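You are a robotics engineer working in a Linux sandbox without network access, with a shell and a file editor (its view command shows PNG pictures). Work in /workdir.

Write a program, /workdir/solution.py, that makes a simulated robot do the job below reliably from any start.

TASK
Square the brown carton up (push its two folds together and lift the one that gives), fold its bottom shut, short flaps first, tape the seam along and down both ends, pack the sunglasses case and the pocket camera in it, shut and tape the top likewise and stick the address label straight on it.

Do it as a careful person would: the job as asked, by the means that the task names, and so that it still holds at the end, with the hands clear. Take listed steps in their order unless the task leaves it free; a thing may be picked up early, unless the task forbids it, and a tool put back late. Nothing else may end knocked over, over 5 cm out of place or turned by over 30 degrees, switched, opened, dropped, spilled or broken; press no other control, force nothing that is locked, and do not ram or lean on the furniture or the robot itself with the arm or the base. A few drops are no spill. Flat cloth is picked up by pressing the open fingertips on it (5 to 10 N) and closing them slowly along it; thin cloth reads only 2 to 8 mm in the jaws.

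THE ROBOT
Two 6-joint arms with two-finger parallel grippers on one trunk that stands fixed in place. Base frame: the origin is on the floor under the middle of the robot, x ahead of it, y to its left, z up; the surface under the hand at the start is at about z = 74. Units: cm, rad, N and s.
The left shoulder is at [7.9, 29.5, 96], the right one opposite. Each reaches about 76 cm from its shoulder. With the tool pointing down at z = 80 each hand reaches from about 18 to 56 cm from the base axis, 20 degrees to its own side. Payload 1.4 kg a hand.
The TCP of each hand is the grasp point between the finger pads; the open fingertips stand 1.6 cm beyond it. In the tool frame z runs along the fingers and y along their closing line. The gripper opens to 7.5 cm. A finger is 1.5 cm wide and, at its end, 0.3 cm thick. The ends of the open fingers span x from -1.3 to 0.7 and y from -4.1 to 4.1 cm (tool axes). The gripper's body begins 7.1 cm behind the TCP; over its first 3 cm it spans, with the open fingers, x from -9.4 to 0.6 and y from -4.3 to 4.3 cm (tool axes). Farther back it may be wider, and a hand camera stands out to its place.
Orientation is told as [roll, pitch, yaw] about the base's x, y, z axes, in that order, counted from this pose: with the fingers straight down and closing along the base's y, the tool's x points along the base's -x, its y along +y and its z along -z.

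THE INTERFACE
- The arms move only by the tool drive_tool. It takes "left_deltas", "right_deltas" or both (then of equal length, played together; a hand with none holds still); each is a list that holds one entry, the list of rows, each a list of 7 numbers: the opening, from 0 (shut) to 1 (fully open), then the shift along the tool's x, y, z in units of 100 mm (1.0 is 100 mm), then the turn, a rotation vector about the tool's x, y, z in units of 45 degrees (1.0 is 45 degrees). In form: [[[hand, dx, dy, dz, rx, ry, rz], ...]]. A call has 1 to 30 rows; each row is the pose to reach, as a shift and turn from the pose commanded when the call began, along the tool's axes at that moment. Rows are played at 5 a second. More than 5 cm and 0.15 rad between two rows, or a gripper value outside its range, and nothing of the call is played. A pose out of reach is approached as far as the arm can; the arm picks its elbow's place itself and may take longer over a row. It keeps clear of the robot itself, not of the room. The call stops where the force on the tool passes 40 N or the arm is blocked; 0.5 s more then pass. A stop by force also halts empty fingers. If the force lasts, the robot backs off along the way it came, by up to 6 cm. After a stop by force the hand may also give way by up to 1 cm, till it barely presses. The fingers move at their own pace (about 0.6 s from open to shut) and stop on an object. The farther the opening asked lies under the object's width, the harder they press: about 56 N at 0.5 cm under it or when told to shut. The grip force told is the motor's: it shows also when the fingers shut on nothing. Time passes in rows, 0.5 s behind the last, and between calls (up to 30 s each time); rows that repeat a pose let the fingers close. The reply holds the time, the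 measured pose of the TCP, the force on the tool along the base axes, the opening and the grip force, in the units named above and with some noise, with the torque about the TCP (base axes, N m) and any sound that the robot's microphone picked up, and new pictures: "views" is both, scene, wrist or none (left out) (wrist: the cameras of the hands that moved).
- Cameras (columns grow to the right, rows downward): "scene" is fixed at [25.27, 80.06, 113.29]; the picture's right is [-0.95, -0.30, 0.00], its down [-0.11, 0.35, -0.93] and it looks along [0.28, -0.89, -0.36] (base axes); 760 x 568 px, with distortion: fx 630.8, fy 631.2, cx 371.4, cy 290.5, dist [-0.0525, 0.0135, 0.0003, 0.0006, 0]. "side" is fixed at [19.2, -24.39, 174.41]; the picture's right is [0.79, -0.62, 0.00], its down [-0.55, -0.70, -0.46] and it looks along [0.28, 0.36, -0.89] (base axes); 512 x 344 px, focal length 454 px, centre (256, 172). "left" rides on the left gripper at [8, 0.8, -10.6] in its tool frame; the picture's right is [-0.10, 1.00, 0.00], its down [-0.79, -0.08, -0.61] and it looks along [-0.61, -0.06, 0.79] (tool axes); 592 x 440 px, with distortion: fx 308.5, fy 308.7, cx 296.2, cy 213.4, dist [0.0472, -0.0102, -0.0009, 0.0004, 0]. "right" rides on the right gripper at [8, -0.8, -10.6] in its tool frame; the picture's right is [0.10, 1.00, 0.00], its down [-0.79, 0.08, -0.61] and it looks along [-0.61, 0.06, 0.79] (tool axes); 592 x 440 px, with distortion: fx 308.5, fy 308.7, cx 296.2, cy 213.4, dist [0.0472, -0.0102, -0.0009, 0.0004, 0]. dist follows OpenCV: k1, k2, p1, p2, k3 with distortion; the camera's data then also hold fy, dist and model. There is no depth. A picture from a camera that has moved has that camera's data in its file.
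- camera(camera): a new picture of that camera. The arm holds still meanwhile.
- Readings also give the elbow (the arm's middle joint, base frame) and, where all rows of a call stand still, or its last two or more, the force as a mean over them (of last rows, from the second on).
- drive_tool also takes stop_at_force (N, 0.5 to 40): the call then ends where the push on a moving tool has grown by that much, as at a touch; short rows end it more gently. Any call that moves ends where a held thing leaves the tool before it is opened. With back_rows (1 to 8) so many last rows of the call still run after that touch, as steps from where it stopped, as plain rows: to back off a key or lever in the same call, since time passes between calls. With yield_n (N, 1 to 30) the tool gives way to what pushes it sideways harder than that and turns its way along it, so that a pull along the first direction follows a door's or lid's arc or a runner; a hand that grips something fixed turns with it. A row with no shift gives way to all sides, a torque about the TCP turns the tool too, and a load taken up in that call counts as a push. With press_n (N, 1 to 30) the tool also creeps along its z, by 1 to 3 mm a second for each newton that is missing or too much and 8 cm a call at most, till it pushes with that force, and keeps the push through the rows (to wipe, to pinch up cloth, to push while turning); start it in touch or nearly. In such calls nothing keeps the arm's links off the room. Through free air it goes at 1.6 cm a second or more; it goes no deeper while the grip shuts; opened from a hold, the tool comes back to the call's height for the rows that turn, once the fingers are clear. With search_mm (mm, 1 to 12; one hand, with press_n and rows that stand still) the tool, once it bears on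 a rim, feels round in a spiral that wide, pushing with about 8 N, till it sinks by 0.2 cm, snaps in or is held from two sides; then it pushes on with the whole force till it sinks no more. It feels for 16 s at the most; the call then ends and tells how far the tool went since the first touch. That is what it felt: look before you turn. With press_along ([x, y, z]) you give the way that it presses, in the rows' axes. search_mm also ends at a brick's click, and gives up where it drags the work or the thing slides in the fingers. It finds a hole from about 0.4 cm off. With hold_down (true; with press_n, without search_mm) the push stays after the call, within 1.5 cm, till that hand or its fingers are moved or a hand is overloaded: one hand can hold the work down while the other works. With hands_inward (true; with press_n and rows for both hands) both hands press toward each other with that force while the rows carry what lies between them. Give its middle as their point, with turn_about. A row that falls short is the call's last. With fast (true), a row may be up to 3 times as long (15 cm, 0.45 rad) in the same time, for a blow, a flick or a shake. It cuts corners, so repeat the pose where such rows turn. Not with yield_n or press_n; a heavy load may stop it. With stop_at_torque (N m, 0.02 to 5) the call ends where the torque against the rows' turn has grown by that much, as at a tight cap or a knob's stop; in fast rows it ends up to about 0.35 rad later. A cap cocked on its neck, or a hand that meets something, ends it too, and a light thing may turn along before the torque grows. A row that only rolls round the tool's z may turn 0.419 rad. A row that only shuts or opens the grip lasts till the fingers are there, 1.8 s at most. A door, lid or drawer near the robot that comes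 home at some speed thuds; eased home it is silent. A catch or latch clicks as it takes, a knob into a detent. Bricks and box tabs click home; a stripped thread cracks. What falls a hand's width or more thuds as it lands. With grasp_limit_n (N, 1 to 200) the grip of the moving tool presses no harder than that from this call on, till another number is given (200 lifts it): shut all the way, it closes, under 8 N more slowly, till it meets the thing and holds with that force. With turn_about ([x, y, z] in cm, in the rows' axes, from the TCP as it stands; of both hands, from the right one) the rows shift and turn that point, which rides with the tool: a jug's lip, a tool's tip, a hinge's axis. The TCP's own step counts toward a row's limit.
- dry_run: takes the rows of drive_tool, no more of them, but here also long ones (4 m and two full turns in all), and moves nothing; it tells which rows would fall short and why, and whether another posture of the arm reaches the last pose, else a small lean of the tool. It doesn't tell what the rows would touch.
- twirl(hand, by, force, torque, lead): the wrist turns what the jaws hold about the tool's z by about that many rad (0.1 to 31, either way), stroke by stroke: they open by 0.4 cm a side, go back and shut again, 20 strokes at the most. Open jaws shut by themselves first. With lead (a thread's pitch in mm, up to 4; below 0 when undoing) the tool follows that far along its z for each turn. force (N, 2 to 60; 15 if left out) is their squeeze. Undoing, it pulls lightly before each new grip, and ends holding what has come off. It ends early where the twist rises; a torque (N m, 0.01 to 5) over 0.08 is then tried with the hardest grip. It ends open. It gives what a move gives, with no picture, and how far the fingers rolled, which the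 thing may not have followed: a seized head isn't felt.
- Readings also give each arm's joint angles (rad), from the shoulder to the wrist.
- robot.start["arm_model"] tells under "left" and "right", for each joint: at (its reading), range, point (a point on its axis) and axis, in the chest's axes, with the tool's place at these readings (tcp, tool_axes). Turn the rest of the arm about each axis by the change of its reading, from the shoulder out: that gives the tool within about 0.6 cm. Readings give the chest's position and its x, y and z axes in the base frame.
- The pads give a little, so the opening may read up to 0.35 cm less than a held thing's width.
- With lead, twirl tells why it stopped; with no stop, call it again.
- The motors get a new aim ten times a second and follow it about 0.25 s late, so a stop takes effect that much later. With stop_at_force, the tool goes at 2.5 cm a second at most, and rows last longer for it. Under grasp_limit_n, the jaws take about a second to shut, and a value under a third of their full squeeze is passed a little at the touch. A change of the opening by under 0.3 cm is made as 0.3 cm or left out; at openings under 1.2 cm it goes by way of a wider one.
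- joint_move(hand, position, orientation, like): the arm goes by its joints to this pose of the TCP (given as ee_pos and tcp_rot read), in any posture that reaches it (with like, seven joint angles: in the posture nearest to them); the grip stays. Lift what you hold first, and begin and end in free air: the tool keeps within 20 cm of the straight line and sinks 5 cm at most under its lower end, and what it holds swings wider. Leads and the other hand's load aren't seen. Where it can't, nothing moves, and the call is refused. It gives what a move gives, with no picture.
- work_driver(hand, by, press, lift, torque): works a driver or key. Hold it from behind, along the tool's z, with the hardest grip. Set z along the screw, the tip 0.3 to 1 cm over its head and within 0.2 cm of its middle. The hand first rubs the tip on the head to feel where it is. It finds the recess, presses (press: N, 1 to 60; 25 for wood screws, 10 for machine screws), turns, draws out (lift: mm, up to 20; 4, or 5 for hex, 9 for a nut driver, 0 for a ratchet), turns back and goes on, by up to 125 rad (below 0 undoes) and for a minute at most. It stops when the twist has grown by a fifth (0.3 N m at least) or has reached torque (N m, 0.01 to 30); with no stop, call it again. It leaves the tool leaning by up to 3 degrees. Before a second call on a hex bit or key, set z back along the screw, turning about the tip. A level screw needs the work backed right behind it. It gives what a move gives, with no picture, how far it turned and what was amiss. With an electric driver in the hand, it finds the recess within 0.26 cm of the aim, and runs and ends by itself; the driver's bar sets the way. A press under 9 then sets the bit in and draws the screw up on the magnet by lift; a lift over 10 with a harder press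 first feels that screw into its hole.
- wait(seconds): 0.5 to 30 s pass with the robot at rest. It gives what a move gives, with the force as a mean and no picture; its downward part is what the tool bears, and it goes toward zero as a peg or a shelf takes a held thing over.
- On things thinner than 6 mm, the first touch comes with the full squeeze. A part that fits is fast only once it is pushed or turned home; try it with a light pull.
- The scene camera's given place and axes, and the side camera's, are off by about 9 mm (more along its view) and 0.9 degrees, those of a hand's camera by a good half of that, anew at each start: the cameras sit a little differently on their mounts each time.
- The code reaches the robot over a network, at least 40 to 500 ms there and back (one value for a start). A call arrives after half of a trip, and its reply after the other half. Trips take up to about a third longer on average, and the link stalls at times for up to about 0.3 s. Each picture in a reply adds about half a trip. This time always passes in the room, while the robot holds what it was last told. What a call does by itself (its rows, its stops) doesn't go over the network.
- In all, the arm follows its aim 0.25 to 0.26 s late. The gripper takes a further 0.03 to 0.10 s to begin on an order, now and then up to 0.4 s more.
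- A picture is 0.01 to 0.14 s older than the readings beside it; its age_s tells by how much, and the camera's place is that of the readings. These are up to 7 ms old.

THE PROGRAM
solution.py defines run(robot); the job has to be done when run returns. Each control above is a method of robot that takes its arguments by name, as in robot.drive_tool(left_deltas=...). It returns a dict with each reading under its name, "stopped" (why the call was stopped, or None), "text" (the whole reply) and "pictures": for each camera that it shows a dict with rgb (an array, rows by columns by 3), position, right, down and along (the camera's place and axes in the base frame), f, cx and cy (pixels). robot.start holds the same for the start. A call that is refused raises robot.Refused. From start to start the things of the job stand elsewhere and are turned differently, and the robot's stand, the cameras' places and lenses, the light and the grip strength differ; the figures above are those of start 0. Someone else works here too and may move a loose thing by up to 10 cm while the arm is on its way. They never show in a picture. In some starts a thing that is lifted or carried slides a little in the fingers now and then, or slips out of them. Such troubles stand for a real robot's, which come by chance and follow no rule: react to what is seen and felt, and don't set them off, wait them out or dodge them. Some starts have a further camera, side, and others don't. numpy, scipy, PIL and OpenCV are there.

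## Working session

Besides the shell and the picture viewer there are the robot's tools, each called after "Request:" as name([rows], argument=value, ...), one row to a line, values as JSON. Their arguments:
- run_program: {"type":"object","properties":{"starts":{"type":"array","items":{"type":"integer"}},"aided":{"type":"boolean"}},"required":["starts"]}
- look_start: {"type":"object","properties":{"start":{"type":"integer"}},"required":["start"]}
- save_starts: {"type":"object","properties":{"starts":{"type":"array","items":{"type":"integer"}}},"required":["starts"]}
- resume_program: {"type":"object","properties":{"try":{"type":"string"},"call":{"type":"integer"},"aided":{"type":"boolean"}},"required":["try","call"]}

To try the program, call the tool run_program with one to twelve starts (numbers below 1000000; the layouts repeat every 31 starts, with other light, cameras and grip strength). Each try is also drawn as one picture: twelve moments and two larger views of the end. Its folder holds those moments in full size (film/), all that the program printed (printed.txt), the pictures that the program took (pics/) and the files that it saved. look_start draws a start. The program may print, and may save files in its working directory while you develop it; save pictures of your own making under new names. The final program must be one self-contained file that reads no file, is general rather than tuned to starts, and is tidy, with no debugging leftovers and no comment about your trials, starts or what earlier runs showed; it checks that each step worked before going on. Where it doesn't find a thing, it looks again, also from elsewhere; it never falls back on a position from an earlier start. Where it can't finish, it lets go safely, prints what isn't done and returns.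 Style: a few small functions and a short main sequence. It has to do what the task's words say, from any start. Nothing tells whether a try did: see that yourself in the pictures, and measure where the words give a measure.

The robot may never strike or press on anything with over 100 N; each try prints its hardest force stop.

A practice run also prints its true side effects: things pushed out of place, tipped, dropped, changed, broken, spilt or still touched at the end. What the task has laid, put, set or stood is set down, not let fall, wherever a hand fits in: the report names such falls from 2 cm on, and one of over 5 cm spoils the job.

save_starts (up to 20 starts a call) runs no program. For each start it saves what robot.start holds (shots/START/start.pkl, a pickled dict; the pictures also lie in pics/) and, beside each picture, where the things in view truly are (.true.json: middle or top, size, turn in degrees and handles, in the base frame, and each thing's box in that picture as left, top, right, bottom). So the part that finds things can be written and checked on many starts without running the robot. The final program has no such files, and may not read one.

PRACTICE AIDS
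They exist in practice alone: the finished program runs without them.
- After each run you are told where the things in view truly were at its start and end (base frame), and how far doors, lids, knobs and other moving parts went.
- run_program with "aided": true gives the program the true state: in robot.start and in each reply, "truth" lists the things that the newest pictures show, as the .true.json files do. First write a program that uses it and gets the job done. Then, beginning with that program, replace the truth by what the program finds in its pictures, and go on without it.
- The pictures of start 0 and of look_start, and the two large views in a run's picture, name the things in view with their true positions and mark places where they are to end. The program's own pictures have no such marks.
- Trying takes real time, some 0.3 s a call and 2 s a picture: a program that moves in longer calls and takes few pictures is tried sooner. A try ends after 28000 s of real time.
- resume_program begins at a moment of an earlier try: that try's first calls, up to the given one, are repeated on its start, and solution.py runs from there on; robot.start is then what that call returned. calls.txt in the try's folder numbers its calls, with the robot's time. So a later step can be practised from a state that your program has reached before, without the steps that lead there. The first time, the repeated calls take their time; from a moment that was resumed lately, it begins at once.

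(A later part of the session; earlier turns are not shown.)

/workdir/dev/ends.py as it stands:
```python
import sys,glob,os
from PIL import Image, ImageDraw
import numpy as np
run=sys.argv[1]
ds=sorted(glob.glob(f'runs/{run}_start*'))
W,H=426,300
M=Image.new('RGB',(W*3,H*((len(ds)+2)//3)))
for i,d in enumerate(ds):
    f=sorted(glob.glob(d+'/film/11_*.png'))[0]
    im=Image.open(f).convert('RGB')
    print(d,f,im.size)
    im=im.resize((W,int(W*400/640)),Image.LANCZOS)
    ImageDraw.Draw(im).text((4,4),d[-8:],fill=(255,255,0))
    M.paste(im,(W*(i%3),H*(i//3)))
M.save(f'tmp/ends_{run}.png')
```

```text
truly, parts that move: brown carton back bottom flap turns from 90 (shut) to 0 (open) degrees: 0 at the start, -7.1 to 90.4 on the way, 90 at the end; brown carton front bottom flap turns from 90 (shut) to 0 (open) degrees: 0 at the start, -1.2 to 90.3 on the way, 90 at the end; brown carton left bottom flap turns from 90 (shut) to 0 (open) degrees: 0 at the start, 0 to 147.8 on the way, 89.7 at the end; brown carton back wall turns from 90 (shut) to 0 (open) degrees: 178 at the start, 45 to 178 on the way, 90.4 at the end; brown carton left wall turns from 90 (shut) to 0 (open) degrees: 2 at the start, 2 to 135 on the way, 89.6 at the end; brown carton back top flap turns from 90 (shut) to 0 (open) degrees: 0 at the start, -6.3 to 90.3 on the way, 90.2 at the end; brown carton left top flap turns from 90 (shut) to 0 (open) degrees: 0 at the start, 0 to 138.2 on the way, 90 at the end; brown carton front top flap turns from 90 (shut) to 0 (open) degrees: 0 at the start, -2.6 to 90.3 on the way, 90.3 at the end
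The carton is packed, taped and labelled.

start 417: the program ran to its end; ended at 1723 s after 1022 calls; force stops 2, the hardest at 51 N; side effects: none; picture: runs/106_start417/film.png
truly, at the start (base frame, cm): brown carton middle [51.9, 15.9, 74.2], turned -91.0 degrees; sunglasses case middle [50.3, -18.1, 77.1], turned -93.0 degrees; brown carton inside top [47.4, 16.0, 81.3], turned -91.0 degrees; pocket camera middle [42.0, -17.7, 76.9], turned -93.0 degrees; address label middle [62.1, -18.6, 82.7], turned -93.0 degrees; brown carton left bottom flap middle [43.7, 19.0, 74.8], turned to 0.0 degrees (shut 90.0, open 0.0); brown carton front bottom flap middle [43.2, 16.0, 74.2], turned to 0.0 degrees (shut 90.0, open 0.0); brown carton back bottom flap middle [43.1, 2.0, 75.1], turned to 0.0 degrees (shut 90.0, open 0.0); brown carton left wall middle [51.9, 18.9, 74.8], turned to 2.0 degrees (shut 90.0, open 0.0); brown carton right bottom flap middle [43.4, -1.0, 74.4], turned to -0.0 degrees (shut 90.0, open 0.0); blue tape gun middle [48.8, 36.2, 78.1], turned -3.0 degrees; brown carton back wall middle [51.7, 1.9, 75.1], turned to 178.0 degrees (shut 90.0, open 0.0); tape gun board middle [49.4, 36.1, 74.6], turned -93.0 degrees; brown carton right wall middle [51.7, -1.1, 74.4], turned to 2.0 degrees (shut 90.0, open 0.0); brown carton left top flap middle [60.2, 18.8, 74.8], turned to 0.0 degrees (shut 90.0, open 0.0); brown carton front top flap middle [60.5, 15.8, 74.2], turned to 0.0 degrees (shut 90.0, open 0.0)
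truly, at the end (base frame, cm): brown carton middle [45.2, 0.6, 79.2], turned -131.0 degrees; sunglasses case middle [36.8, 8.2, 76.6], turned 50.0 degrees; brown carton inside top [39.8, 5.4, 74.8], turned -131.0 degrees; pocket camera middle [43.8, 4.7, 76.3], turned 46.0 degrees; address label middle [41.1, 3.8, 84.5], turned -41.0 degrees; brown carton back top flap middle [37.0, 7.7, 84.3], turned to 90.2 degrees (shut 90.0, open 0.0); brown carton right top flap middle [35.4, 0.4, 83.9], turned to 90.0 degrees (shut 90.0, open 0.0); brown carton back wall middle [34.3, 10.0, 79.2], turned to 90.4 degrees (shut 90.0, open 0.0); brown carton left top flap middle [44.1, 10.3, 83.9], turned to 90.0 degrees (shut 90.0, open 0.0); brown carton right wall middle [33.0, -2.3, 79.2], turned to 89.6 degrees (shut 90.0, open 0.0); brown carton front top flap middle [42.5, 3.0, 84.3], turned to 90.3 degrees (shut 90.0, open 0.0); brown carton left wall middle [46.4, 13.0, 79.2], turned to 89.6 degrees (shut 90.0, open 0.0); brown carton back bottom flap middle [37.0, 7.7, 74.2], turned to 90.0 degrees (shut 90.0, open 0.0); brown carton left bottom flap middle [44.1, 10.3, 74.5], turned to 89.7 degrees (shut 90.0, open 0.0); brown carton front bottom flap middle [42.5, 3.0, 74.2], turned to 90.0 degrees (shut 90.0, open 0.0)
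truly, parts that move: brown carton left bottom flap turns from 90 (shut) to 0 (open) degrees: 0 at the start, 0 to 146.6 on the way, 89.7 at the end; brown carton front bottom flap turns from 90 (shut) to 0 (open) degrees: 0 at the start, 0 to 90.4 on the way, 90 at the end; brown carton back bottom flap turns from 90 (shut) to 0 (open) degrees: 0 at the start, -14.7 to 90.3 on the way, 90 at the end; brown carton left wall turns from 90 (shut) to 0 (open) degrees: 2 at the start, 2 to 135 on the way, 89.6 at the end; brown carton right bottom flap turns from 90 (shut) to 0 (open) degrees: -0 at the start, -0.1 to 147.1 on the way, 89.7 at the end; brown carton back wall turns from 90 (shut) to 0 (open) degrees: 178 at the start, 45 to 178 on the way, 90.4 at the end; brown carton right wall turns from 90 (shut) to 0 (open) degrees: 2 at the start, 2 to 135 on the way, 89.6 at the end; brown carton left top flap turns from 90 (shut) to 0 (open) degrees: 0 at the start, 0 to 138.2 on the way, 90 at the end
square_up: stopped in row 8 (right hand): the force on the tool passed its limit at 40 N (the readings are from after the stop); the commanded pose is now the measured one
square_up: stopped in row 6 (left hand): the force on the tool passed its limit at 51 N (the readings are from after the stop); the commanded pose is now the measured one
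The carton is packed, taped and labelled.

start 418: the program ran to its end; ended at 1547 s after 936 calls; force stops 0; side effects: none; picture: runs/106_start418/film.png
truly, at the start (base frame, cm): brown carton middle [42.8, 9.9, 74.2], turned -93.0 degrees; sunglasses case middle [49.8, -32.9, 77.1], turned -105.0 degrees; brown carton inside top [38.3, 10.2, 81.3], turned -93.0 degrees; pocket camera middle [41.8, -30.8, 76.9], turned -105.0 degrees; address label middle [61.2, -35.8, 82.7], turned -105.0 degrees; brown carton back bottom flap middle [33.5, -3.6, 75.1], turned to 0.0 degrees (shut 90.0, open 0.0); brown carton front bottom flap middle [34.1, 10.4, 74.2], turned to 0.0 degrees (shut 90.0, open 0.0); brown carton left bottom flap middle [34.7, 13.3, 74.8], turned to 0.0 degrees (shut 90.0, open 0.0); brown carton right bottom flap middle [33.7, -6.6, 74.4], turned to -0.0 degrees (shut 90.0, open 0.0); brown carton back wall middle [42.1, -4.0, 75.1], turned to 178.0 degrees (shut 90.0, open 0.0); brown carton left wall middle [42.9, 12.9, 74.8], turned to 2.0 degrees (shut 90.0, open 0.0); brown carton right wall middle [41.9, -7.1, 74.4], turned to 2.0 degrees (shut 90.0, open 0.0); brown carton back top flap middle [50.7, -4.5, 75.1], turned to 0.0 degrees (shut 90.0, open 0.0); brown carton front top flap middle [51.4, 9.5, 74.2], turned to 0.0 degrees (shut 90.0, open 0.0); brown carton left top flap middle [51.2, 12.5, 74.8], turned to 0.0 degrees (shut 90.0, open 0.0); brown carton right top flap middle [50.2, -7.4, 74.4], turned to -0.0 degrees (shut 90.0, open 0.0)
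truly, at the end (base frame, cm): brown carton middle [44.3, -4.9, 79.2], turned -133.0 degrees; sunglasses case middle [36.6, 3.5, 76.6], turned 47.0 degrees; brown carton inside top [39.1, 0.0, 74.8], turned -133.0 degrees; pocket camera middle [42.6, -1.8, 76.4], turned 46.0 degrees; address label middle [40.2, -1.5, 84.5], turned -41.0 degrees; brown carton right top flap middle [34.5, -4.8, 83.9], turned to 89.9 degrees (shut 90.0, open 0.0); brown carton back top flap middle [36.4, 2.4, 84.3], turned to 90.2 degrees (shut 90.0, open 0.0); brown carton right wall middle [32.1, -7.4, 79.2], turned to 89.6 degrees (shut 90.0, open 0.0); brown carton back wall middle [33.8, 4.9, 79.2], turned to 90.4 degrees (shut 90.0, open 0.0); brown carton front top flap middle [41.7, -2.4, 84.3], turned to 90.3 degrees (shut 90.0, open 0.0); brown carton left top flap middle [43.6, 4.8, 83.9], turned to 89.9 degrees (shut 90.0, open 0.0); brown carton left wall middle [46.0, 7.4, 79.2], turned to 89.6 degrees (shut 90.0, open 0.0); brown carton back bottom flap middle [36.4, 2.4, 74.2], turned to 90.0 degrees (shut 90.0, open 0.0); brown carton left bottom flap middle [43.6, 4.8, 74.5], turned to 89.7 degrees (shut 90.0, open 0.0); brown carton front bottom flap middle [41.7, -2.4, 74.2], turned to 90.0 degrees (shut 90.0, open 0.0); blue tape gun middle [45.0, 31.2, 78.1], turned 4.0 degrees
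truly, parts that move: brown carton back bottom flap turns from 90 (shut) to 0 (open) degrees: 0 at the start, -5.2 to 90.4 on the way, 90 at the end; brown carton front bottom flap turns from 90 (shut) to 0 (open) degrees: 0 at the start, 0 to 90.4 on the way, 90 at the end; brown carton left bottom flap turns from 90 (shut) to 0 (open) degrees: 0 at the start, 0 to 147 on the way, 89.7 at the end; brown carton right bottom flap turns from 90 (shut) to 0 (open) degrees: -0 at the start, -0 to 147.7 on the way, 89.7 at the end; brown carton back wall turns from 90 (shut) to 0 (open) degrees: 178 at the start, 45 to 178 on the way, 90.4 at the end; brown carton left wall turns from 90 (shut) to 0 (open) degrees: 2 at the start, 2 to 135 on the way, 89.6 at the end; brown carton right wall turns from 90 (shut) to 0 (open) degrees: 2 at the start, 2 to 135 on the way, 89.6 at the end; brown carton back top flap turns from 90 (shut) to 0 (open) degrees: 0 at the start, -1.6 to 90.3 on the way, 90.2 at the end
The carton is packed, taped and labelled.

start 419: the program ran to its end; ended at 1515 s after 978 calls; force stops 0; side effects: none; picture: runs/106_start419/film.png
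truly, at the start (base frame, cm): brown carton middle [47.0, 10.2, 74.2], turned -90.0 degrees; sunglasses case middle [36.1, -36.8, 77.1], turned -12.0 degrees; brown carton inside top [42.5, 10.2, 81.3], turned -90.0 degrees; pocket camera middle [34.4, -44.9, 76.9], turned -12.0 degrees; address label middle [38.5, -25.3, 82.7], turned -12.0 degrees; brown carton left bottom flap middle [38.8, 13.2, 74.8], turned to 0.0 degrees (shut 90.0, open 0.0); brown carton front bottom flap middle [38.4, 10.2, 74.2], turned to 0.0 degrees (shut 90.0, open 0.0); label feeder middle [39.0, -22.7, 78.9], turned -12.0 degrees; brown carton back bottom flap middle [38.4, -3.8, 75.1], turned to 0.0 degrees (shut 90.0, open 0.0); brown carton left wall middle [47.0, 13.2, 74.8], turned to 2.0 degrees (shut 90.0, open 0.0); brown carton right bottom flap middle [38.8, -6.8, 74.4], turned to -0.0 degrees (shut 90.0, open 0.0); lost property board middle [37.0, -32.4, 74.6], turned -12.0 degrees; brown carton back wall middle [47.0, -3.8, 75.1], turned to 178.0 degrees (shut 90.0, open 0.0); brown carton right wall middle [47.0, -6.8, 74.4], turned to 2.0 degrees (shut 90.0, open 0.0); brown carton left top flap middle [55.2, 13.2, 74.8], turned to 0.0 degrees (shut 90.0, open 0.0); brown carton front top flap middle [55.6, 10.2, 74.2], turned to 0.0 degrees (shut 90.0, open 0.0)
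truly, at the end (base frame, cm): brown carton middle [44.7, -4.3, 79.2], turned -131.0 degrees; sunglasses case middle [36.4, 3.5, 76.6], turned -131.0 degrees; brown carton inside top [39.2, 0.4, 74.8], turned -131.0 degrees; pocket camera middle [42.3, -1.6, 76.4], turned -132.0 degrees; address label middle [40.9, -1.2, 84.5], turned -40.0 degrees; brown carton right top flap middle [34.9, -4.6, 83.9], turned to 90.0 degrees (shut 90.0, open 0.0); brown carton back top flap middle [36.5, 2.8, 84.3], turned to 90.2 degrees (shut 90.0, open 0.0); brown carton right wall middle [32.5, -7.3, 79.2], turned to 89.7 degrees (shut 90.0, open 0.0); brown carton back wall middle [33.8, 5.1, 79.2], turned to 90.3 degrees (shut 90.0, open 0.0); brown carton front top flap middle [42.0, -1.9, 84.3], turned to 90.3 degrees (shut 90.0, open 0.0); label feeder middle [39.0, -22.7, 78.9], turned -12.0 degrees; brown carton left top flap middle [43.5, 5.4, 83.9], turned to 90.0 degrees (shut 90.0, open 0.0); brown carton left wall middle [45.9, 8.1, 79.2], turned to 89.7 degrees (shut 90.0, open 0.0); brown carton back bottom flap middle [36.5, 2.8, 74.2], turned to 90.0 degrees (shut 90.0, open 0.0); lost property board middle [37.0, -32.4, 74.6], turned -12.0 degrees; brown carton left bottom flap middle [43.5, 5.4, 74.5], turned to 89.7 degrees (shut 90.0, open 0.0)
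truly, parts that move: brown carton left bottom flap turns from 90 (shut) to 0 (open) degrees: 0 at the start, 0 to 147.5 on the way, 89.7 at the end; brown carton front bottom flap turns from 90 (shut) to 0 (open) degrees: 0 at the start, 0 to 90.4 on the way, 90 at the end; brown carton back bottom flap turns from 90 (shut) to 0 (open) degrees: 0 at the start, -10.7 to 90.3 on the way, 90 at the end; brown carton left wall turns from 90 (shut) to 0 (open) degrees: 2 at the start, 2 to 135 on the way, 89.7 at the end; brown carton right bottom flap turns from 90 (shut) to 0 (open) degrees: -0 at the start, -0.1 to 148.1 on the way, 89.7 at the end; brown carton back wall turns from 90 (shut) to 0 (open) degrees: 178 at the start, 45 to 178 on the way, 90.3 at the end; brown carton right wall turns from 90 (shut) to 0 (open) degrees: 2 at the start, 2 to 135 on the way, 89.7 at the end; brown carton left top flap turns from 90 (shut) to 0 (open) degrees: 0 at the start, -0.1 to 138.2 on the way, 90 at the end
The carton is packed, taped and labelled.
```

```bash
cd /workdir && cmp solution.py tmp/solution_106.py && cat src/e_packing.py | grep -v '^$'; awk 'NR>=525{if($4=="camera") printf "C%s ", $1; else printf "%s", substr($4,1,1)}' runs/106_start442/calls.txt; ls runs/106_start442/pics | grep png | tail -26 | tr '\n' ' '
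```

```text
# ---------------------------------------------------------------- packing
PACKING_TILT = -13    # lifts the hand's camera clear of the short flap
GRIP_HEIGHT = 0.9    # of the fingertips over the item's underside
def item_grip(job, name, item, blocks):
    """A deep, square grip across an item, near to the hand's tilt in the carton, and how easily the hand gets there."""
    hand = job.rig.right
    def way(flip, lean, sideways, along, higher):
        R = item.R @ turn(Y, sideways) @ tool(flip, lean)
        height = GRIP_HEIGHT + higher - SIZES[name][2] / 2 + abs(sideways) / 25
        return Way(item.at(0, -along * sind(flip) * SIZES[name][1], height) + abs(sideways) / 50 * R[:, 2], R, WIDE)
    def ease(flip, lean, sideways, along, higher):
        grip = way(flip, lean, sideways, along, higher)
        reach = hand.joints(grip.shifted(3 * Z))[1] / 3
        if reach < 0:
            return reach - 10
        knuckles = beads(*(grip.p + grip.R @ (1, y, -7) for y in (-5.6, 5.6)), 0.3, 2)
        balls = np.vstack([hand.balls(grip), knuckles])
        room = clearance(np.vstack([balls + (0, 0, up, 0) for up in (0.3, 2, 4, 6)]), blocks)
        return min(reach, room / 0.5, 1.5 - abs(sideways) / 16 - higher)
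    options = itertools.product((90, -90), (PACKING_TILT, -5, 3), (0, -8, 8, -16, 16), (0.1, 0.22, 0.5 - 6.3 / SIZES[name][1]), (0, 0.4))
    option = easiest(sorted(options, key=lambda option: 2 * option[1] + abs(option[2])), ease)
    return way(*option), ease(*option)
def handy_place(job, name, blocks):
    """The nearest place that an item can be slid to, and gripped at."""
    item, half = job.loose[name], SIZES[name] / 2 - 0.5
    rim = np.vstack([beads(item.at(x, -half[1]), item.at(x, half[1]), 0.5, 6) for x in (-half[0], half[0])])
    def overhang(shift):
        return max(abs(job.tray.local(item.p + shift)[:2]) - TRAY[:2]) if item.p[2] - half[2] > TRAY_TOP else -10
    def ease(shift):
        room = min(clearance(rim + np.r_[share * shift, 0], blocks) for share in (0.3, 0.6, 1))
        if room < min(1, clearance(rim, blocks)) or overhang(shift) > max(-2, overhang(ZERO)):
            return -100
        return item_grip(job, name, Frame(item.p + shift, item.R), blocks)[1] / (1 if shift.any() else 0.6)
    shifts = [item.R @ (x, y, 0) for x, y in itertools.product(np.arange(-15, 16, 2.5), (0, -3, 3, -6, 6, -9, 9))]
    return Frame(item.p + easiest([(shift,) for shift in sorted(shifts, key=norm)], ease)[0], item.R)
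def slide_item(job, name, place, blocks):
    """Press the fingertips on an item, behind its middle so that it does not tip, and draw it along as far as they stay on it."""
    hand, item = job.rig.right, job.loose[name]
    forward = unit(place.p - item.p)
    points = np.linspace(item.p - 0.5 * forward, place.p - 0.3 * forward, int(norm(place.p - item.p) / 3) + 2) + (SIZES[name][2] / 2 - 0.3) * Z
    def ease(ways):
        return min(hand.ease(ways, blocks), *(clearance(hand.forearm(way), blocks) for way in ways))
    def path(aside, roll):
        tools = [tool(heading(item.p - shoulder(hand.side)) + aside, lean, roll) for lean in range(10, 56, 5)]
        ways = [easiest([(Way(p, R, 0),) for R in tools], lambda way: ease([way.shifted(-Z)]))[0] for p in points]
        return [ways[0].shifted(1.5 * Z - back * ways[0].R[:, 2]) for back in (7, 1)] + ways
    over, near, *ways = path(*easiest(itertools.product((0, 15, -15, 30, -30), (-90, 90)), lambda *option: ease(path(*option))))
    expect(ease([over, near, *ways]) > -1.2, f"the hand does not get at the {name}")
    job.note("slide", name, item.local(place.p), hand.ease([over, near, *ways], blocks), ways[0].R[:, 2], ways[0].R[:, 0], ways[-1].R[:, 2])
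    approach(job, {hand: over}, 98)
    hand.settle(near)
    hand.settle(ways[0].shifted(0.4 * Z), step=1)
    for way in [ways[0].shifted(-0.6 * Z), ways[0].pushing(-9 * Z), *(way.pushing(3 * forward - 9 * Z) for way in ways[1:])]:
        hand.move(way, step=1, hold=1)
        job.note("slid", job.where(name))
        if norm(hand.miss(firmly=True)) > 2:
            break
    hand.back_off(5 * Z - 3 * hand.R[:, 2])
    withdraw(job, hand)
def in_carton(box, x, height, lean, grip=0.0):
    """The fingertips over the carton's floor, with the wrist leaning back from the far wall."""
    return Way(box.at(x, 2, BOARD + height - HIGH), box.R @ turn(Y, -lean) @ tool(-90, PACKING_TILT), grip)
def packing_spot(job):
    """The free place nearest to the work spot where the right hand gets at the items and fits down into the carton."""
    hand = job.rig.right
    grips = [item_grip(job, name, handy_place(job, name, blocks), blocks)[0]
             for name, blocks in (("case", job.blocks("case")), ("camera", job.blocks("case", "camera"))) if name in job.loose]
    def ease(spot):
        if not job.is_free(spot, 4.5, 1.5):
            return -100
        box = spot.moved(z=HIGH + BOARD)
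        ways = [in_carton(box, *way) for way in ((0.5, 1.5, 9), (0.5, 8, 8), (3.3, 1, 15), (5, 5.5, 18), (-1.2, 2.5, 6))]
        return min(*(hand.joints(way)[1] / 4 for way in ways), *(max(0.7, clearance(hand.balls(grip), [with_flaps_up(box)]) / 0.5) for grip in grips))
    shifts = sorted(itertools.product((2, 0, -2, -4, -6), range(10, -12, -2), (25, 35, 45, 55)), key=lambda shift: norm((shift - vec(0, 0, 35)) / (1, 1, 4)))
    spot, = easiest([(level(*job.spot.at(dx, dy), yaw),) for dx, dy, yaw in shifts], ease)
    job.note("spot", spot.p - job.spot.p, spot.yaw, ease(spot))
    return spot
def blocks_round(job, name):
    """What the hand has to keep clear of at an item. A block that the item lies in was guessed too large."""
    middle = np.array([[*job.loose[name].p, 0]])
    return [thing for thing in (*job.blocks(name), with_flaps_up(job.carton)) if clearance(middle, [thing]) > 0]
def grip_item(job, name):
    """Take an item in the jaws, first sliding it to where it can be gripped. Tells the grip."""
    hand = job.rig.right
    for slides_left in (3, 2, 1, 0):
        item, blocks = job.find_loose(name), blocks_round(job, name)
        place = handy_place(job, name, blocks)
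        if place.near(item, 1, 1) or not slides_left:
            break
        slide_item(job, name, place, blocks)
        job.loose[name] = place
    grip, ease = item_grip(job, name, item, blocks)
    job.note("grip", name, ease, item.local(grip.p), item.R.T @ grip.R[:, 2])
    expect(ease > -0.5, f"the hand does not get at the {name}")
    approach(job, {hand: above(hand, grip, grip.p[2] + 8)}, 98)
    grip = grip.shifted(job.last_look(hand, name, item).p - item.p)
    hand.settle(grip.shifted(3.5 * Z))
    for up in (1.3, 0):
        hand.move(grip.shifted(up * Z), step=1.2, hold=1, steer=0.3)
        job.note("round", job.where(name))
        expect(abs(hand.miss()).max() < 1.7, f"the fingers did not get round the {name}")
    hand.set_jaws(0, grasp_limit_n=30)
    job.note("gripped", job.where(name))
    expect(hand.holds(SIZES[name][0], 0.8) or hand.holds(SIZES[name][2], 1.1), f"the {name} is not in the jaws")
    return grip.jaws(0)
def way_into_carton(hand, box):
    return [*(above(hand, in_carton(box, 0.5, 10, 8), TABLE + HIGH + up) for up in (FLAP + 7, 4)), in_carton(box, 0.7, 8, 8)]
def lower_item(job, name, x, lean):
    """Bring an item down to the carton's floor, holding it so lightly at the end that it lies down level."""
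    hand, (over, *ways) = job.rig.right, way_into_carton(job.rig.right, job.carton)
    job.rig.travel({hand: over})
    hand.settle(over)
    job.note("over")
    for way, squeeze in zip(ways + [in_carton(job.carton, x, GRIP_HEIGHT + up, lean) for up in (4.4, 1.4, 0.2)], (30, 30, 30, 30, 7)):
        hand.move(way, step=1.2, hold=2, steer=0.3, grasp_limit_n=squeeze)
        job.note("down", job.where(name))
        expect(hand.miss()[2] > -2.2, f"the {name} did not go down into the carton")
def leave_carton(job):
    hand = job.rig.right
    hand.move(*(way.jaws(None) for way in way_into_carton(hand, job.carton)[::-1] if way.p[2] > hand.p[2] - 1), step=2)
def lay_back(job, grip):
    hand = job.rig.right
    job.rig.travel({hand: above(hand, grip, 98)})
    hand.move(above(hand, grip, grip.p[2] + 8), grip.shifted(3 * Z), grip, step=2, hold=1)
def fallen(job, name, grip):
    """Where to look for an item that has slipped out of the jaws."""
    hand = job.rig.right
    return job.resting_at(name, level(*hand.p, job.loose[name].yaw + heading(hand.R[:, 1]) - heading(grip.R[:, 1])))
def make_way_for_item(job, name):
    """Move the carton out of the way of an item that has come to lie beside the tray."""
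    if not job.over_tray(job.loose[name]):
        job.find_loose(name)
        drag_to(job, packing_spot(job))
def pack(job, name, x, lean):
    """Set an item down on the carton's floor. If it does not get there, lay it back."""
    make_way_for_item(job, name)
    hand, box = job.rig.right, job.find_upright()
    grip, width = grip_item(job, name), hand.opening
    try:
        hand.move(grip.shifted(3 * Z), above(hand, grip, grip.p[2] + 8), above(hand, grip, 98), step=2.5)
        lower_item(job, name, x, lean)
    except Trouble:
        over_carton = (abs(box.local(hand.p)) < CARTON)[:2].all()
        if hand.holds(width, 1):
            if over_carton:
                leave_carton(job)
            lay_back(job, grip)
            raise
        if not over_carton:
            job.loose[name] = fallen(job, name, grip)
            raise
    hand.set_jaws(min(width, SIZES[name][0]) + 0.7)
    del job.loose[name]
    job.note("released", job.where(name))
    hand.move(in_carton(box, x, max(5.5, hand.p[2] - TABLE), lean, None), step=2)
    hand.set_jaws(2, grasp_limit_n=FULL_GRIP)
    leave_carton(job)
    withdraw(job, hand)
def pack_case(job):
    if "case" in job.loose:
        pack(job, "case", 0.5, 10)
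def draw_case_aside(job):
    """Draw the case to the near wall, to make room for the camera."""
    hand, box = job.rig.right, job.find_upright()
    over, *ways = way_into_carton(hand, box)
    approach(job, {hand: over}, 98)
    places = ((1.5, 5.5, 10), (4.8, 5.5, 20), (4.8, 2.5, 20), (-1.2, 2.5, 6), (-0.5, 5.5, 6))
    hand.move(*ways, *(in_carton(box, *place) for place in places), step=1.2)
    job.note("slid", job.where("case"))
    leave_carton(job)
    withdraw(job, hand)
def pack_camera(job):
    if "camera" in job.loose:
        draw_case_aside(job)
        pack(job, "camera", 3.3, 17)
ddddddwC532 C533 dwC536 dddC540 ddddwddwddwddddddddwC561 C562 dddddddwddddwC576 C577 dddddddwddddwC591 C592 dddddddwddddwC606 C607 dddddddwddddwC621 C622 dwC625 ddddddddwdddd494_right.png 510_left.png 511_right.png 524_left.png 525_right.png 538_left.png 539_right.png 542_right.png 546_right.png 571_left.png 572_right.png 582_left.png 583_right.png 586_right.png 590_right.png 612_left.png 613_right.png 627_left.png 628_right.png 642_left.png 643_right.png 658_left.png 659_right.png 673_left.png 674_right.png 677_right.png 
```

```bash
cd /workdir; cmp solution.py tmp/solution_106.py && echo same; wc -l solution.py; ls runs | tail -15; cat src/e_packing.py
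```

```text
same
2085 solution.py
103_start413
104_start411
105_start411
106_start408
106_start409
106_start410
106_start412
106_start414
106_start416
106_start417
106_start418
106_start419
106_start442
106_start475
106_start506


# ---------------------------------------------------------------- packing

PACKING_TILT = -13    # lifts the hand's camera clear of the short flap
GRIP_HEIGHT = 0.9    # of the fingertips over the item's underside


def item_grip(job, name, item, blocks):
    """A deep, square grip across an item, near to the hand's tilt in the carton, and how easily the hand gets there."""
    hand = job.rig.right

    def way(flip, lean, sideways, along, higher):
        R = item.R @ turn(Y, sideways) @ tool(flip, lean)
        height = GRIP_HEIGHT + higher - SIZES[name][2] / 2 + abs(sideways) / 25
        return Way(item.at(0, -along * sind(flip) * SIZES[name][1], height) + abs(sideways) / 50 * R[:, 2], R, WIDE)

    def ease(flip, lean, sideways, along, higher):
        grip = way(flip, lean, sideways, along, higher)
        reach = hand.joints(grip.shifted(3 * Z))[1] / 3
        if reach < 0:
            return reach - 10
        knuckles = beads(*(grip.p + grip.R @ (1, y, -7) for y in (-5.6, 5.6)), 0.3, 2)
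        balls = np.vstack([hand.balls(grip), knuckles])
        room = clearance(np.vstack([balls + (0, 0, up, 0) for up in (0.3, 2, 4, 6)]), blocks)
        return min(reach, room / 0.5, 1.5 - abs(sideways) / 16 - higher)
    options = itertools.product((90, -90), (PACKING_TILT, -5, 3), (0, -8, 8, -16, 16), (0.1, 0.22, 0.5 - 6.3 / SIZES[name][1]), (0, 0.4))
    option = easiest(sorted(options, key=lambda option: 2 * option[1] + abs(option[2])), ease)
    return way(*option), ease(*option)


def handy_place(job, name, blocks):
    """The nearest place that an item can be slid to, and gripped at."""
    item, half = job.loose[name], SIZES[name] / 2 - 0.5
    rim = np.vstack([beads(item.at(x, -half[1]), item.at(x, half[1]), 0.5, 6) for x in (-half[0], half[0])])

    def overhang(shift):
        return max(abs(job.tray.local(item.p + shift)[:2]) - TRAY[:2]) if item.p[2] - half[2] > TRAY_TOP else -10

    def ease(shift):
        room = min(clearance(rim + np.r_[share * shift, 0], blocks) for share in (0.3, 0.6, 1))
        if room < min(1, clearance(rim, blocks)) or overhang(shift) > max(-2, overhang(ZERO)):
            return -100
        return item_grip(job, name, Frame(item.p + shift, item.R), blocks)[1] / (1 if shift.any() else 0.6)
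    shifts = [item.R @ (x, y, 0) for x, y in itertools.product(np.arange(-15, 16, 2.5), (0, -3, 3, -6, 6, -9, 9))]
    return Frame(item.p + easiest([(shift,) for shift in sorted(shifts, key=norm)], ease)[0], item.R)


def slide_item(job, name, place, blocks):
    """Press the fingertips on an item, behind its middle so that it does not tip, and draw it along as far as they stay on it."""
    hand, item = job.rig.right, job.loose[name]
    forward = unit(place.p - item.p)
    points = np.linspace(item.p - 0.5 * forward, place.p - 0.3 * forward, int(norm(place.p - item.p) / 3) + 2) + (SIZES[name][2] / 2 - 0.3) * Z

    def ease(ways):
        return min(hand.ease(ways, blocks), *(clearance(hand.forearm(way), blocks) for way in ways))

    def path(aside, roll):
        tools = [tool(heading(item.p - shoulder(hand.side)) + aside, lean, roll) for lean in range(10, 56, 5)]
        ways = [easiest([(Way(p, R, 0),) for R in tools], lambda way: ease([way.shifted(-Z)]))[0] for p in points]
        return [ways[0].shifted(1.5 * Z - back * ways[0].R[:, 2]) for back in (7, 1)] + ways
    over, near, *ways = path(*easiest(itertools.product((0, 15, -15, 30, -30), (-90, 90)), lambda *option: ease(path(*option))))
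    expect(ease([over, near, *ways]) > -1.2, f"the hand does not get at the {name}")
    job.note("slide", name, item.local(place.p), hand.ease([over, near, *ways], blocks), ways[0].R[:, 2], ways[0].R[:, 0], ways[-1].R[:, 2])
    approach(job, {hand: over}, 98)
    hand.settle(near)
    hand.settle(ways[0].shifted(0.4 * Z), step=1)
    for way in [ways[0].shifted(-0.6 * Z), ways[0].pushing(-9 * Z), *(way.pushing(3 * forward - 9 * Z) for way in ways[1:])]:
        hand.move(way, step=1, hold=1)
        job.note("slid", job.where(name))
        if norm(hand.miss(firmly=True)) > 2:
            break
    hand.back_off(5 * Z - 3 * hand.R[:, 2])
    withdraw(job, hand)


def in_carton(box, x, height, lean, grip=0.0):
    """The fingertips over the carton's floor, with the wrist leaning back from the far wall."""
    return Way(box.at(x, 2, BOARD + height - HIGH), box.R @ turn(Y, -lean) @ tool(-90, PACKING_TILT), grip)


def packing_spot(job):
    """The free place nearest to the work spot where the right hand gets at the items and fits down into the carton."""
    hand = job.rig.right
    grips = [item_grip(job, name, handy_place(job, name, blocks), blocks)[0]
             for name, blocks in (("case", job.blocks("case")), ("camera", job.blocks("case", "camera"))) if name in job.loose]

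    def ease(spot):
        if not job.is_free(spot, 4.5, 1.5):
            return -100
        box = spot.moved(z=HIGH + BOARD)
        ways = [in_carton(box, *way) for way in ((0.5, 1.5, 9), (0.5, 8, 8), (3.3, 1, 15), (5, 5.5, 18), (-1.2, 2.5, 6))]
        return min(*(hand.joints(way)[1] / 4 for way in ways), *(max(0.7, clearance(hand.balls(grip), [with_flaps_up(box)]) / 0.5) for grip in grips))
    shifts = sorted(itertools.product((2, 0, -2, -4, -6), range(10, -12, -2), (25, 35, 45, 55)), key=lambda shift: norm((shift - vec(0, 0, 35)) / (1, 1, 4)))
    spot, = easiest([(level(*job.spot.at(dx, dy), yaw),) for dx, dy, yaw in shifts], ease)
    job.note("spot", spot.p - job.spot.p, spot.yaw, ease(spot))
    return spot


def blocks_round(job, name):
    """What the hand has to keep clear of at an item. A block that the item lies in was guessed too large."""
    middle = np.array([[*job.loose[name].p, 0]])
    return [thing for thing in (*job.blocks(name), with_flaps_up(job.carton)) if clearance(middle, [thing]) > 0]


def grip_item(job, name):
    """Take an item in the jaws, first sliding it to where it can be gripped. Tells the grip."""
    hand = job.rig.right
    for slides_left in (3, 2, 1, 0):
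        item, blocks = job.find_loose(name), blocks_round(job, name)
        place = handy_place(job, name, blocks)
        if place.near(item, 1, 1) or not slides_left:
            break
        slide_item(job, name, place, blocks)
        job.loose[name] = place
    grip, ease = item_grip(job, name, item, blocks)
    job.note("grip", name, ease, item.local(grip.p), item.R.T @ grip.R[:, 2])
    expect(ease > -0.5, f"the hand does not get at the {name}")
    approach(job, {hand: above(hand, grip, grip.p[2] + 8)}, 98)
    grip = grip.shifted(job.last_look(hand, name, item).p - item.p)
    hand.settle(grip.shifted(3.5 * Z))
    for up in (1.3, 0):
        hand.move(grip.shifted(up * Z), step=1.2, hold=1, steer=0.3)
        job.note("round", job.where(name))
        expect(abs(hand.miss()).max() < 1.7, f"the fingers did not get round the {name}")
    hand.set_jaws(0, grasp_limit_n=30)
    job.note("gripped", job.where(name))
    expect(hand.holds(SIZES[name][0], 0.8) or hand.holds(SIZES[name][2], 1.1), f"the {name} is not in the jaws")
    return grip.jaws(0)


def way_into_carton(hand, box):
    return [*(above(hand, in_carton(box, 0.5, 10, 8), TABLE + HIGH + up) for up in (FLAP + 7, 4)), in_carton(box, 0.7, 8, 8)]


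def lower_item(job, name, x, lean):
    """Bring an item down to the carton's floor, holding it so lightly at the end that it lies down level."""
    hand, (over, *ways) = job.rig.right, way_into_carton(job.rig.right, job.carton)
    job.rig.travel({hand: over})
    hand.settle(over)
    job.note("over")
    for way, squeeze in zip(ways + [in_carton(job.carton, x, GRIP_HEIGHT + up, lean) for up in (4.4, 1.4, 0.2)], (30, 30, 30, 30, 7)):
        hand.move(way, step=1.2, hold=2, steer=0.3, grasp_limit_n=squeeze)
        job.note("down", job.where(name))
        expect(hand.miss()[2] > -2.2, f"the {name} did not go down into the carton")


def leave_carton(job):
    hand = job.rig.right
    hand.move(*(way.jaws(None) for way in way_into_carton(hand, job.carton)[::-1] if way.p[2] > hand.p[2] - 1), step=2)


def lay_back(job, grip):
    hand = job.rig.right
    job.rig.travel({hand: above(hand, grip, 98)})
    hand.move(above(hand, grip, grip.p[2] + 8), grip.shifted(3 * Z), grip, step=2, hold=1)


def fallen(job, name, grip):
    """Where to look for an item that has slipped out of the jaws."""
    hand = job.rig.right
    return job.resting_at(name, level(*hand.p, job.loose[name].yaw + heading(hand.R[:, 1]) - heading(grip.R[:, 1])))


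def make_way_for_item(job, name):
    """Move the carton out of the way of an item that has come to lie beside the tray."""
    if not job.over_tray(job.loose[name]):
        job.find_loose(name)
        drag_to(job, packing_spot(job))


def pack(job, name, x, lean):
    """Set an item down on the carton's floor. If it does not get there, lay it back."""
    make_way_for_item(job, name)
    hand, box = job.rig.right, job.find_upright()
    grip, width = grip_item(job, name), hand.opening
    try:
        hand.move(grip.shifted(3 * Z), above(hand, grip, grip.p[2] + 8), above(hand, grip, 98), step=2.5)
        lower_item(job, name, x, lean)
    except Trouble:
        over_carton = (abs(box.local(hand.p)) < CARTON)[:2].all()
        if hand.holds(width, 1):
            if over_carton:
                leave_carton(job)
            lay_back(job, grip)
            raise
        if not over_carton:
            job.loose[name] = fallen(job, name, grip)
            raise
    hand.set_jaws(min(width, SIZES[name][0]) + 0.7)
    del job.loose[name]
    job.note("released", job.where(name))
    hand.move(in_carton(box, x, max(5.5, hand.p[2] - TABLE), lean, None), step=2)
    hand.set_jaws(2, grasp_limit_n=FULL_GRIP)
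    leave_carton(job)
    withdraw(job, hand)


def pack_case(job):
    if "case" in job.loose:
        pack(job, "case", 0.5, 10)


def draw_case_aside(job):
    """Draw the case to the near wall, to make room for the camera."""
    hand, box = job.rig.right, job.find_upright()
    over, *ways = way_into_carton(hand, box)
    approach(job, {hand: over}, 98)
    places = ((1.5, 5.5, 10), (4.8, 5.5, 20), (4.8, 2.5, 20), (-1.2, 2.5, 6), (-0.5, 5.5, 6))
    hand.move(*ways, *(in_carton(box, *place) for place in places), step=1.2)
    job.note("slid", job.where("case"))
    leave_carton(job)
    withdraw(job, hand)


def pack_camera(job):
    if "camera" in job.loose:
        draw_case_aside(job)
        pack(job, "camera", 3.3, 17)
```

```bash
cd /workdir; python3 dev/ends.py 106; OMP_NUM_THREADS=1 timeout 300 python3 dev/unfold.py 106; cat runs/106_start442/printed.txt | tail -20; sed -n '505,680p' runs/106_start442/calls.txt | cut -c1-150 | head -80; ls runs/106_start442/pics | tail -40
```

```text
runs/106_start408 runs/106_start408/film/11_1487s.png (640, 400)
runs/106_start409 runs/106_start409/film/11_1709s.png (640, 400)
runs/106_start410 runs/106_start410/film/11_1728s.png (640, 400)
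runs/106_start412 runs/106_start412/film/11_1795s.png (640, 400)
runs/106_start414 runs/106_start414/film/11_1748s.png (640, 400)
runs/106_start416 runs/106_start416/film/11_1715s.png (640, 400)
runs/106_start417 runs/106_start417/film/11_1723s.png (640, 400)
runs/106_start418 runs/106_start418/film/11_1547s.png (640, 400)
runs/106_start419 runs/106_start419/film/11_1515s.png (640, 400)
runs/106_start442 runs/106_start442/film/11_1032s.png (640, 400)
runs/106_start475 runs/106_start475/film/11_1817s.png (640, 400)
runs/106_start506 runs/106_start506/film/11_1634s.png (640, 400)
pack_camera: an arm fell short of its way
pack_camera: an arm fell short of its way
pack_camera: an arm fell short of its way
pack_camera: an arm fell short of its way
pack_camera: an arm fell short of its way
pack_camera: an arm fell short of its way
Not done: fill carton, shut top, tape top, stick label
505 822.3 s drive_tool
506 827.3 s drive_tool
507 828.3 s drive_tool
508 829.3 s drive_tool
509 830.3 s drive_tool
510 833.1 s drive_tool
511 835.1 s drive_tool
512 836.7 s drive_tool
513 838.3 s drive_tool
514 839.7 s drive_tool
515 840.9 s drive_tool
516 842.1 s drive_tool
517 843.7 s drive_tool
518 846.3 s drive_tool
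519 847.3 s drive_tool
520 851.0 s drive_tool
521 852.1 s wait
522 852.2 s camera
523 852.4 s camera
524 856.5 s drive_tool
525 857.5 s drive_tool
526 864.1 s drive_tool
527 865.3 s drive_tool
528 869.0 s drive_tool
529 870.0 s drive_tool
530 873.8 s drive_tool
531 875.0 s wait
532 875.0 s camera
533 875.2 s camera
534 877.6 s drive_tool
535 878.8 s wait
536 878.9 s camera
537 881.3 s drive_tool
538 885.5 s drive_tool
539 887.1 s drive_tool
540 887.2 s camera
541 888.6 s drive_tool
542 889.8 s drive_tool
543 891.0 s drive_tool
544 893.0 s drive_tool
545 894.0 s wait
546 896.9 s drive_tool
547 898.5 s drive_tool
548 899.6 s wait
549 900.9 s drive_tool
550 902.5 s drive_tool
551 904.0 s wait
552 907.5 s drive_tool
553 908.7 s drive_tool
554 909.9 s drive_tool
555 911.1 s drive_tool
556 912.5 s drive_tool
557 913.9 s drive_tool
558 915.9 s drive_tool
559 920.1 s drive_tool
560 921.3 s wait
561 921.4 s camera
562 921.5 s camera
563 925.6 s drive_tool
564 926.8 s drive_tool
565 928.0 s drive_tool
566 929.2 s drive_tool
567 930.6 s drive_tool
568 931.4 s drive_tool
569 935.2 s drive_tool
570 936.8 s wait
571 938.0 s drive_tool
572 939.2 s drive_tool
573 940.0 s drive_tool
574 941.0 s drive_tool
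575 942.1 s wait
576 942.2 s camera
577 942.4 s camera
578 946.5 s drive_tool
579 947.7 s drive_tool
580 948.9 s drive_tool
581 950.0 s drive_tool
582 951.5 s drive_tool
583 953.3 s drive_tool
584 957.1 s drive_tool
539_right.json
539_right.png
542_right.json
542_right.png
546_right.json
546_right.png
571_left.json
571_left.png
572_right.json
572_right.png
582_left.json
582_left.png
583_right.json
583_right.png
586_right.json
586_right.png
590_right.json
590_right.png
612_left.json
612_left.png
613_right.json
613_right.png
627_left.json
627_left.png
628_right.json
628_right.png
642_left.json
642_left.png
643_right.json
643_right.png
658_left.json
658_left.png
659_right.json
659_right.png
673_left.json
673_left.png
674_right.json
674_right.png
677_right.json
677_right.png
```

```bash
cd /workdir; cat src/g_main.py; grep -n "def drag_to" -A45 src/c_steps.py; grep -n "fell short" -B25 -A8 src/a_core.py; grep -n "def travel" -A50 src/a_core.py
```

```text
# ---------------------------------------------------------------- the job

def open_carton(job):
    attempt(job, survey)
    attempt(job, square_up)


def fold_flaps(job):
    attempt(job, fold_short_flaps)
    attempt(job, fold_long_flaps)


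def shut_bottom(job):
    attempt(job, stand_up, job.spot, FLAP)
    fold_flaps(job)


def tape_bottom(job):
    attempt(job, turn_gun)
    attempt(job, tape_seam)


def fill_carton(job):
    attempt(job, slide_carton, job.spot.moved(4, 2))
    attempt(job, lay_on_side)
    attempt(job, stand_up, job.spot, 0.5)
    attempt(job, drag_to, packing_spot(job))
    attempt(job, pack_case)
    attempt(job, pack_camera)


def shut_top(job):
    attempt(job, drag_to, job.spot, 3)
    fold_flaps(job)


def tape_top(job):
    attempt(job, tape_seam)
    attempt(job, return_gun)


def stick_label(job):
    attempt(job, make_way_for_label)
    attempt(job, place_label)
    attempt(job, press_label)


def run(robot):
    job = Job(robot)
    stages = [open_carton, shut_bottom, tape_bottom, fill_carton, shut_top, tape_top, stick_label]
    for k, stage in enumerate(stages):
        try:
            stage(job)
        except Trouble:
            print("Not done:", ", ".join(left.__name__.replace("_", " ") for left in stages[k:]))
            return
    print("The carton is packed, taped and labelled.")
331:def drag_to(job, spot, near_enough=1.5):
332-    """Slide the open carton to a spot by one of its long flaps."""
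333-    hand, box = job.rig.right, job.find_upright()
334-    goal = spot.moved(z=box.p[2] - TABLE)
335-    if box.near(goal, near_enough, 7):
336-        return
337-
338-    def path(back, lean):
339-        start, end = (flap_grip(frame.moved(-back, 0, -HIGH / 2), lean, -2) for frame in (box, goal))
340-        return [start.shifted(5 * Z), start, end.shifted(0.2 * Z), end.shifted(5 * Z)]
341-    options = itertools.product((0, SHORT + BOARD), (35, 45, 55, 25, 15))
342-    over, start, end, free = path(*easiest(options, lambda *option: hand.ease(path(*option))))
343-    approach(job, {hand: over.jaws(5)})
344-    hand.move(start, step=2, hold=1)
345-    hand.set_jaws(0, grasp_limit_n=20)
346-    expect(hand.holds(0.5, 0.4), "the flap is not in the jaws")
347-    hand.move(end, step=2, hold=1)
348-    hand.set_jaws(3.5)
349-    hand.move(free)
350-    withdraw(job, hand)
351-    job.carton = goal
352-    expect(job.find_upright().near(goal, 3, 10), "the carton did not get to its place")
353-
354-
355-def seam_gapes(view, box):
356-    """Whether the carton's dark inside shows between the long flaps."""
357-    light = sample(view.light, view.project(np.array([box.at(x, y) for x in np.arange(-3.5, 3.6, 0.25) for y in np.arange(-2, 6.1, 0.5)])))
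358-    return np.mean(light < np.percentile(light, 70) - 1) > 0.07
359-
360-
361-def look_along_seam(job):
362-    """From the seam's line, the right hand sees best where it runs and how the long flaps stand. Tells the view."""
363-    hand, box = job.rig.right, job.carton
364-    reach_over(job, {hand: above(hand, Way(box.at(0, -12, 16), box.R @ tool(90, 30), WIDE), 0)})
365-    view, = take_views(job.rig, [hand])
366-    angles, slack = ((5, 52), CARTON_SLACK) if seam_gapes(view, box) else ((90,), (4, 1, 1, 1, 1))
367-    shapes = [(0, 88, 88, *pair) for pair in itertools.product(angles, repeat=2)]
368-    box, shape, share = locate(carton_parts, box, [view], 4, (-8, -4, 0, 4, 8), shapes, slack)
369-    job.seen("seam", box, shape, share, [view], carton_parts)
370-    expect(share > 0.45, "the carton is not where it stood")
371-    job.carton, job.flaps[2:] = box, shape[3:]
372-    return view
373-
374-
375-def fold_long_flaps(job):
376-    """Bend each by itself, so that they give alike, and press them down together."""
400-        """The poses to send for these ways, with more put in where a step would be too long."""
401-        poses, (p0, R0) = [], hand.sent
402-        for way in ways:
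403-            p, R = hand.command(way)
404-            swing = rotvec(R0.T @ R)
405-            count = int(max(norm(p - p0) / 4.8, norm(swing) / 0.145)) + 1
406-            poses += [(p0 + (p - p0) * i / count, R0 @ matrix(swing * i / count), way.grip) for i in range(1, count + 1)]
407-            p0, R0 = p, R
408-        return poses
409-
410-    def settle(self, goals, within=0.2, tries=3, firmly=False, **options):
411-        """Go to the ways and correct until the readings agree with them."""
412-        for _ in range(tries):
413-            if not self.move(goals, hold=1, steer=0.8, firmly=firmly, **options):
414-                return False
415-            if all(norm(hand.miss(firmly)) < within for hand in goals):
416-                break
417-        return True
418-
419-    def travel(self, plans, must_arrive=True):
420-        """A long way through free air."""
421-        if all(norm(way.p - hand.way.p) + norm(way.R - hand.way.R) < 0.01 and way.grip == hand.way.grip for hand, way in plans.items()):
422-            return
423-        for hand in plans:
424-            hand.bias = ZERO
425:        expect(self.move(plans, by_joints=True) or not must_arrive, "an arm fell short of its way")
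426-        for hand in plans:
427-            if not hand.load and (norm(hand.miss()) > 1 or norm(rotvec(hand.R.T @ hand.way.R)) > 0.05):
428-                self.call("wait", seconds=1)
429-                hand.resync()
430-
431-
432-def easiest(options, ease):
433-    """The first of the options that is easy enough, or else the easiest."""
419:    def travel(self, plans, must_arrive=True):
420-        """A long way through free air."""
421-        if all(norm(way.p - hand.way.p) + norm(way.R - hand.way.R) < 0.01 and way.grip == hand.way.grip for hand, way in plans.items()):
422-            return
423-        for hand in plans:
424-            hand.bias = ZERO
425-        expect(self.move(plans, by_joints=True) or not must_arrive, "an arm fell short of its way")
426-        for hand in plans:
427-            if not hand.load and (norm(hand.miss()) > 1 or norm(rotvec(hand.R.T @ hand.way.R)) > 0.05):
428-                self.call("wait", seconds=1)
429-                hand.resync()
430-
431-
432-def easiest(options, ease):
433-    """The first of the options that is easy enough, or else the easiest."""
434-    best, best_ease = None, -np.inf
435-    for option in options:
436-        value = ease(*option)
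437-        if value > best_ease:
438-            best, best_ease = option, value
439-        if value >= 1:
440-            break
441-    return best
442-
```

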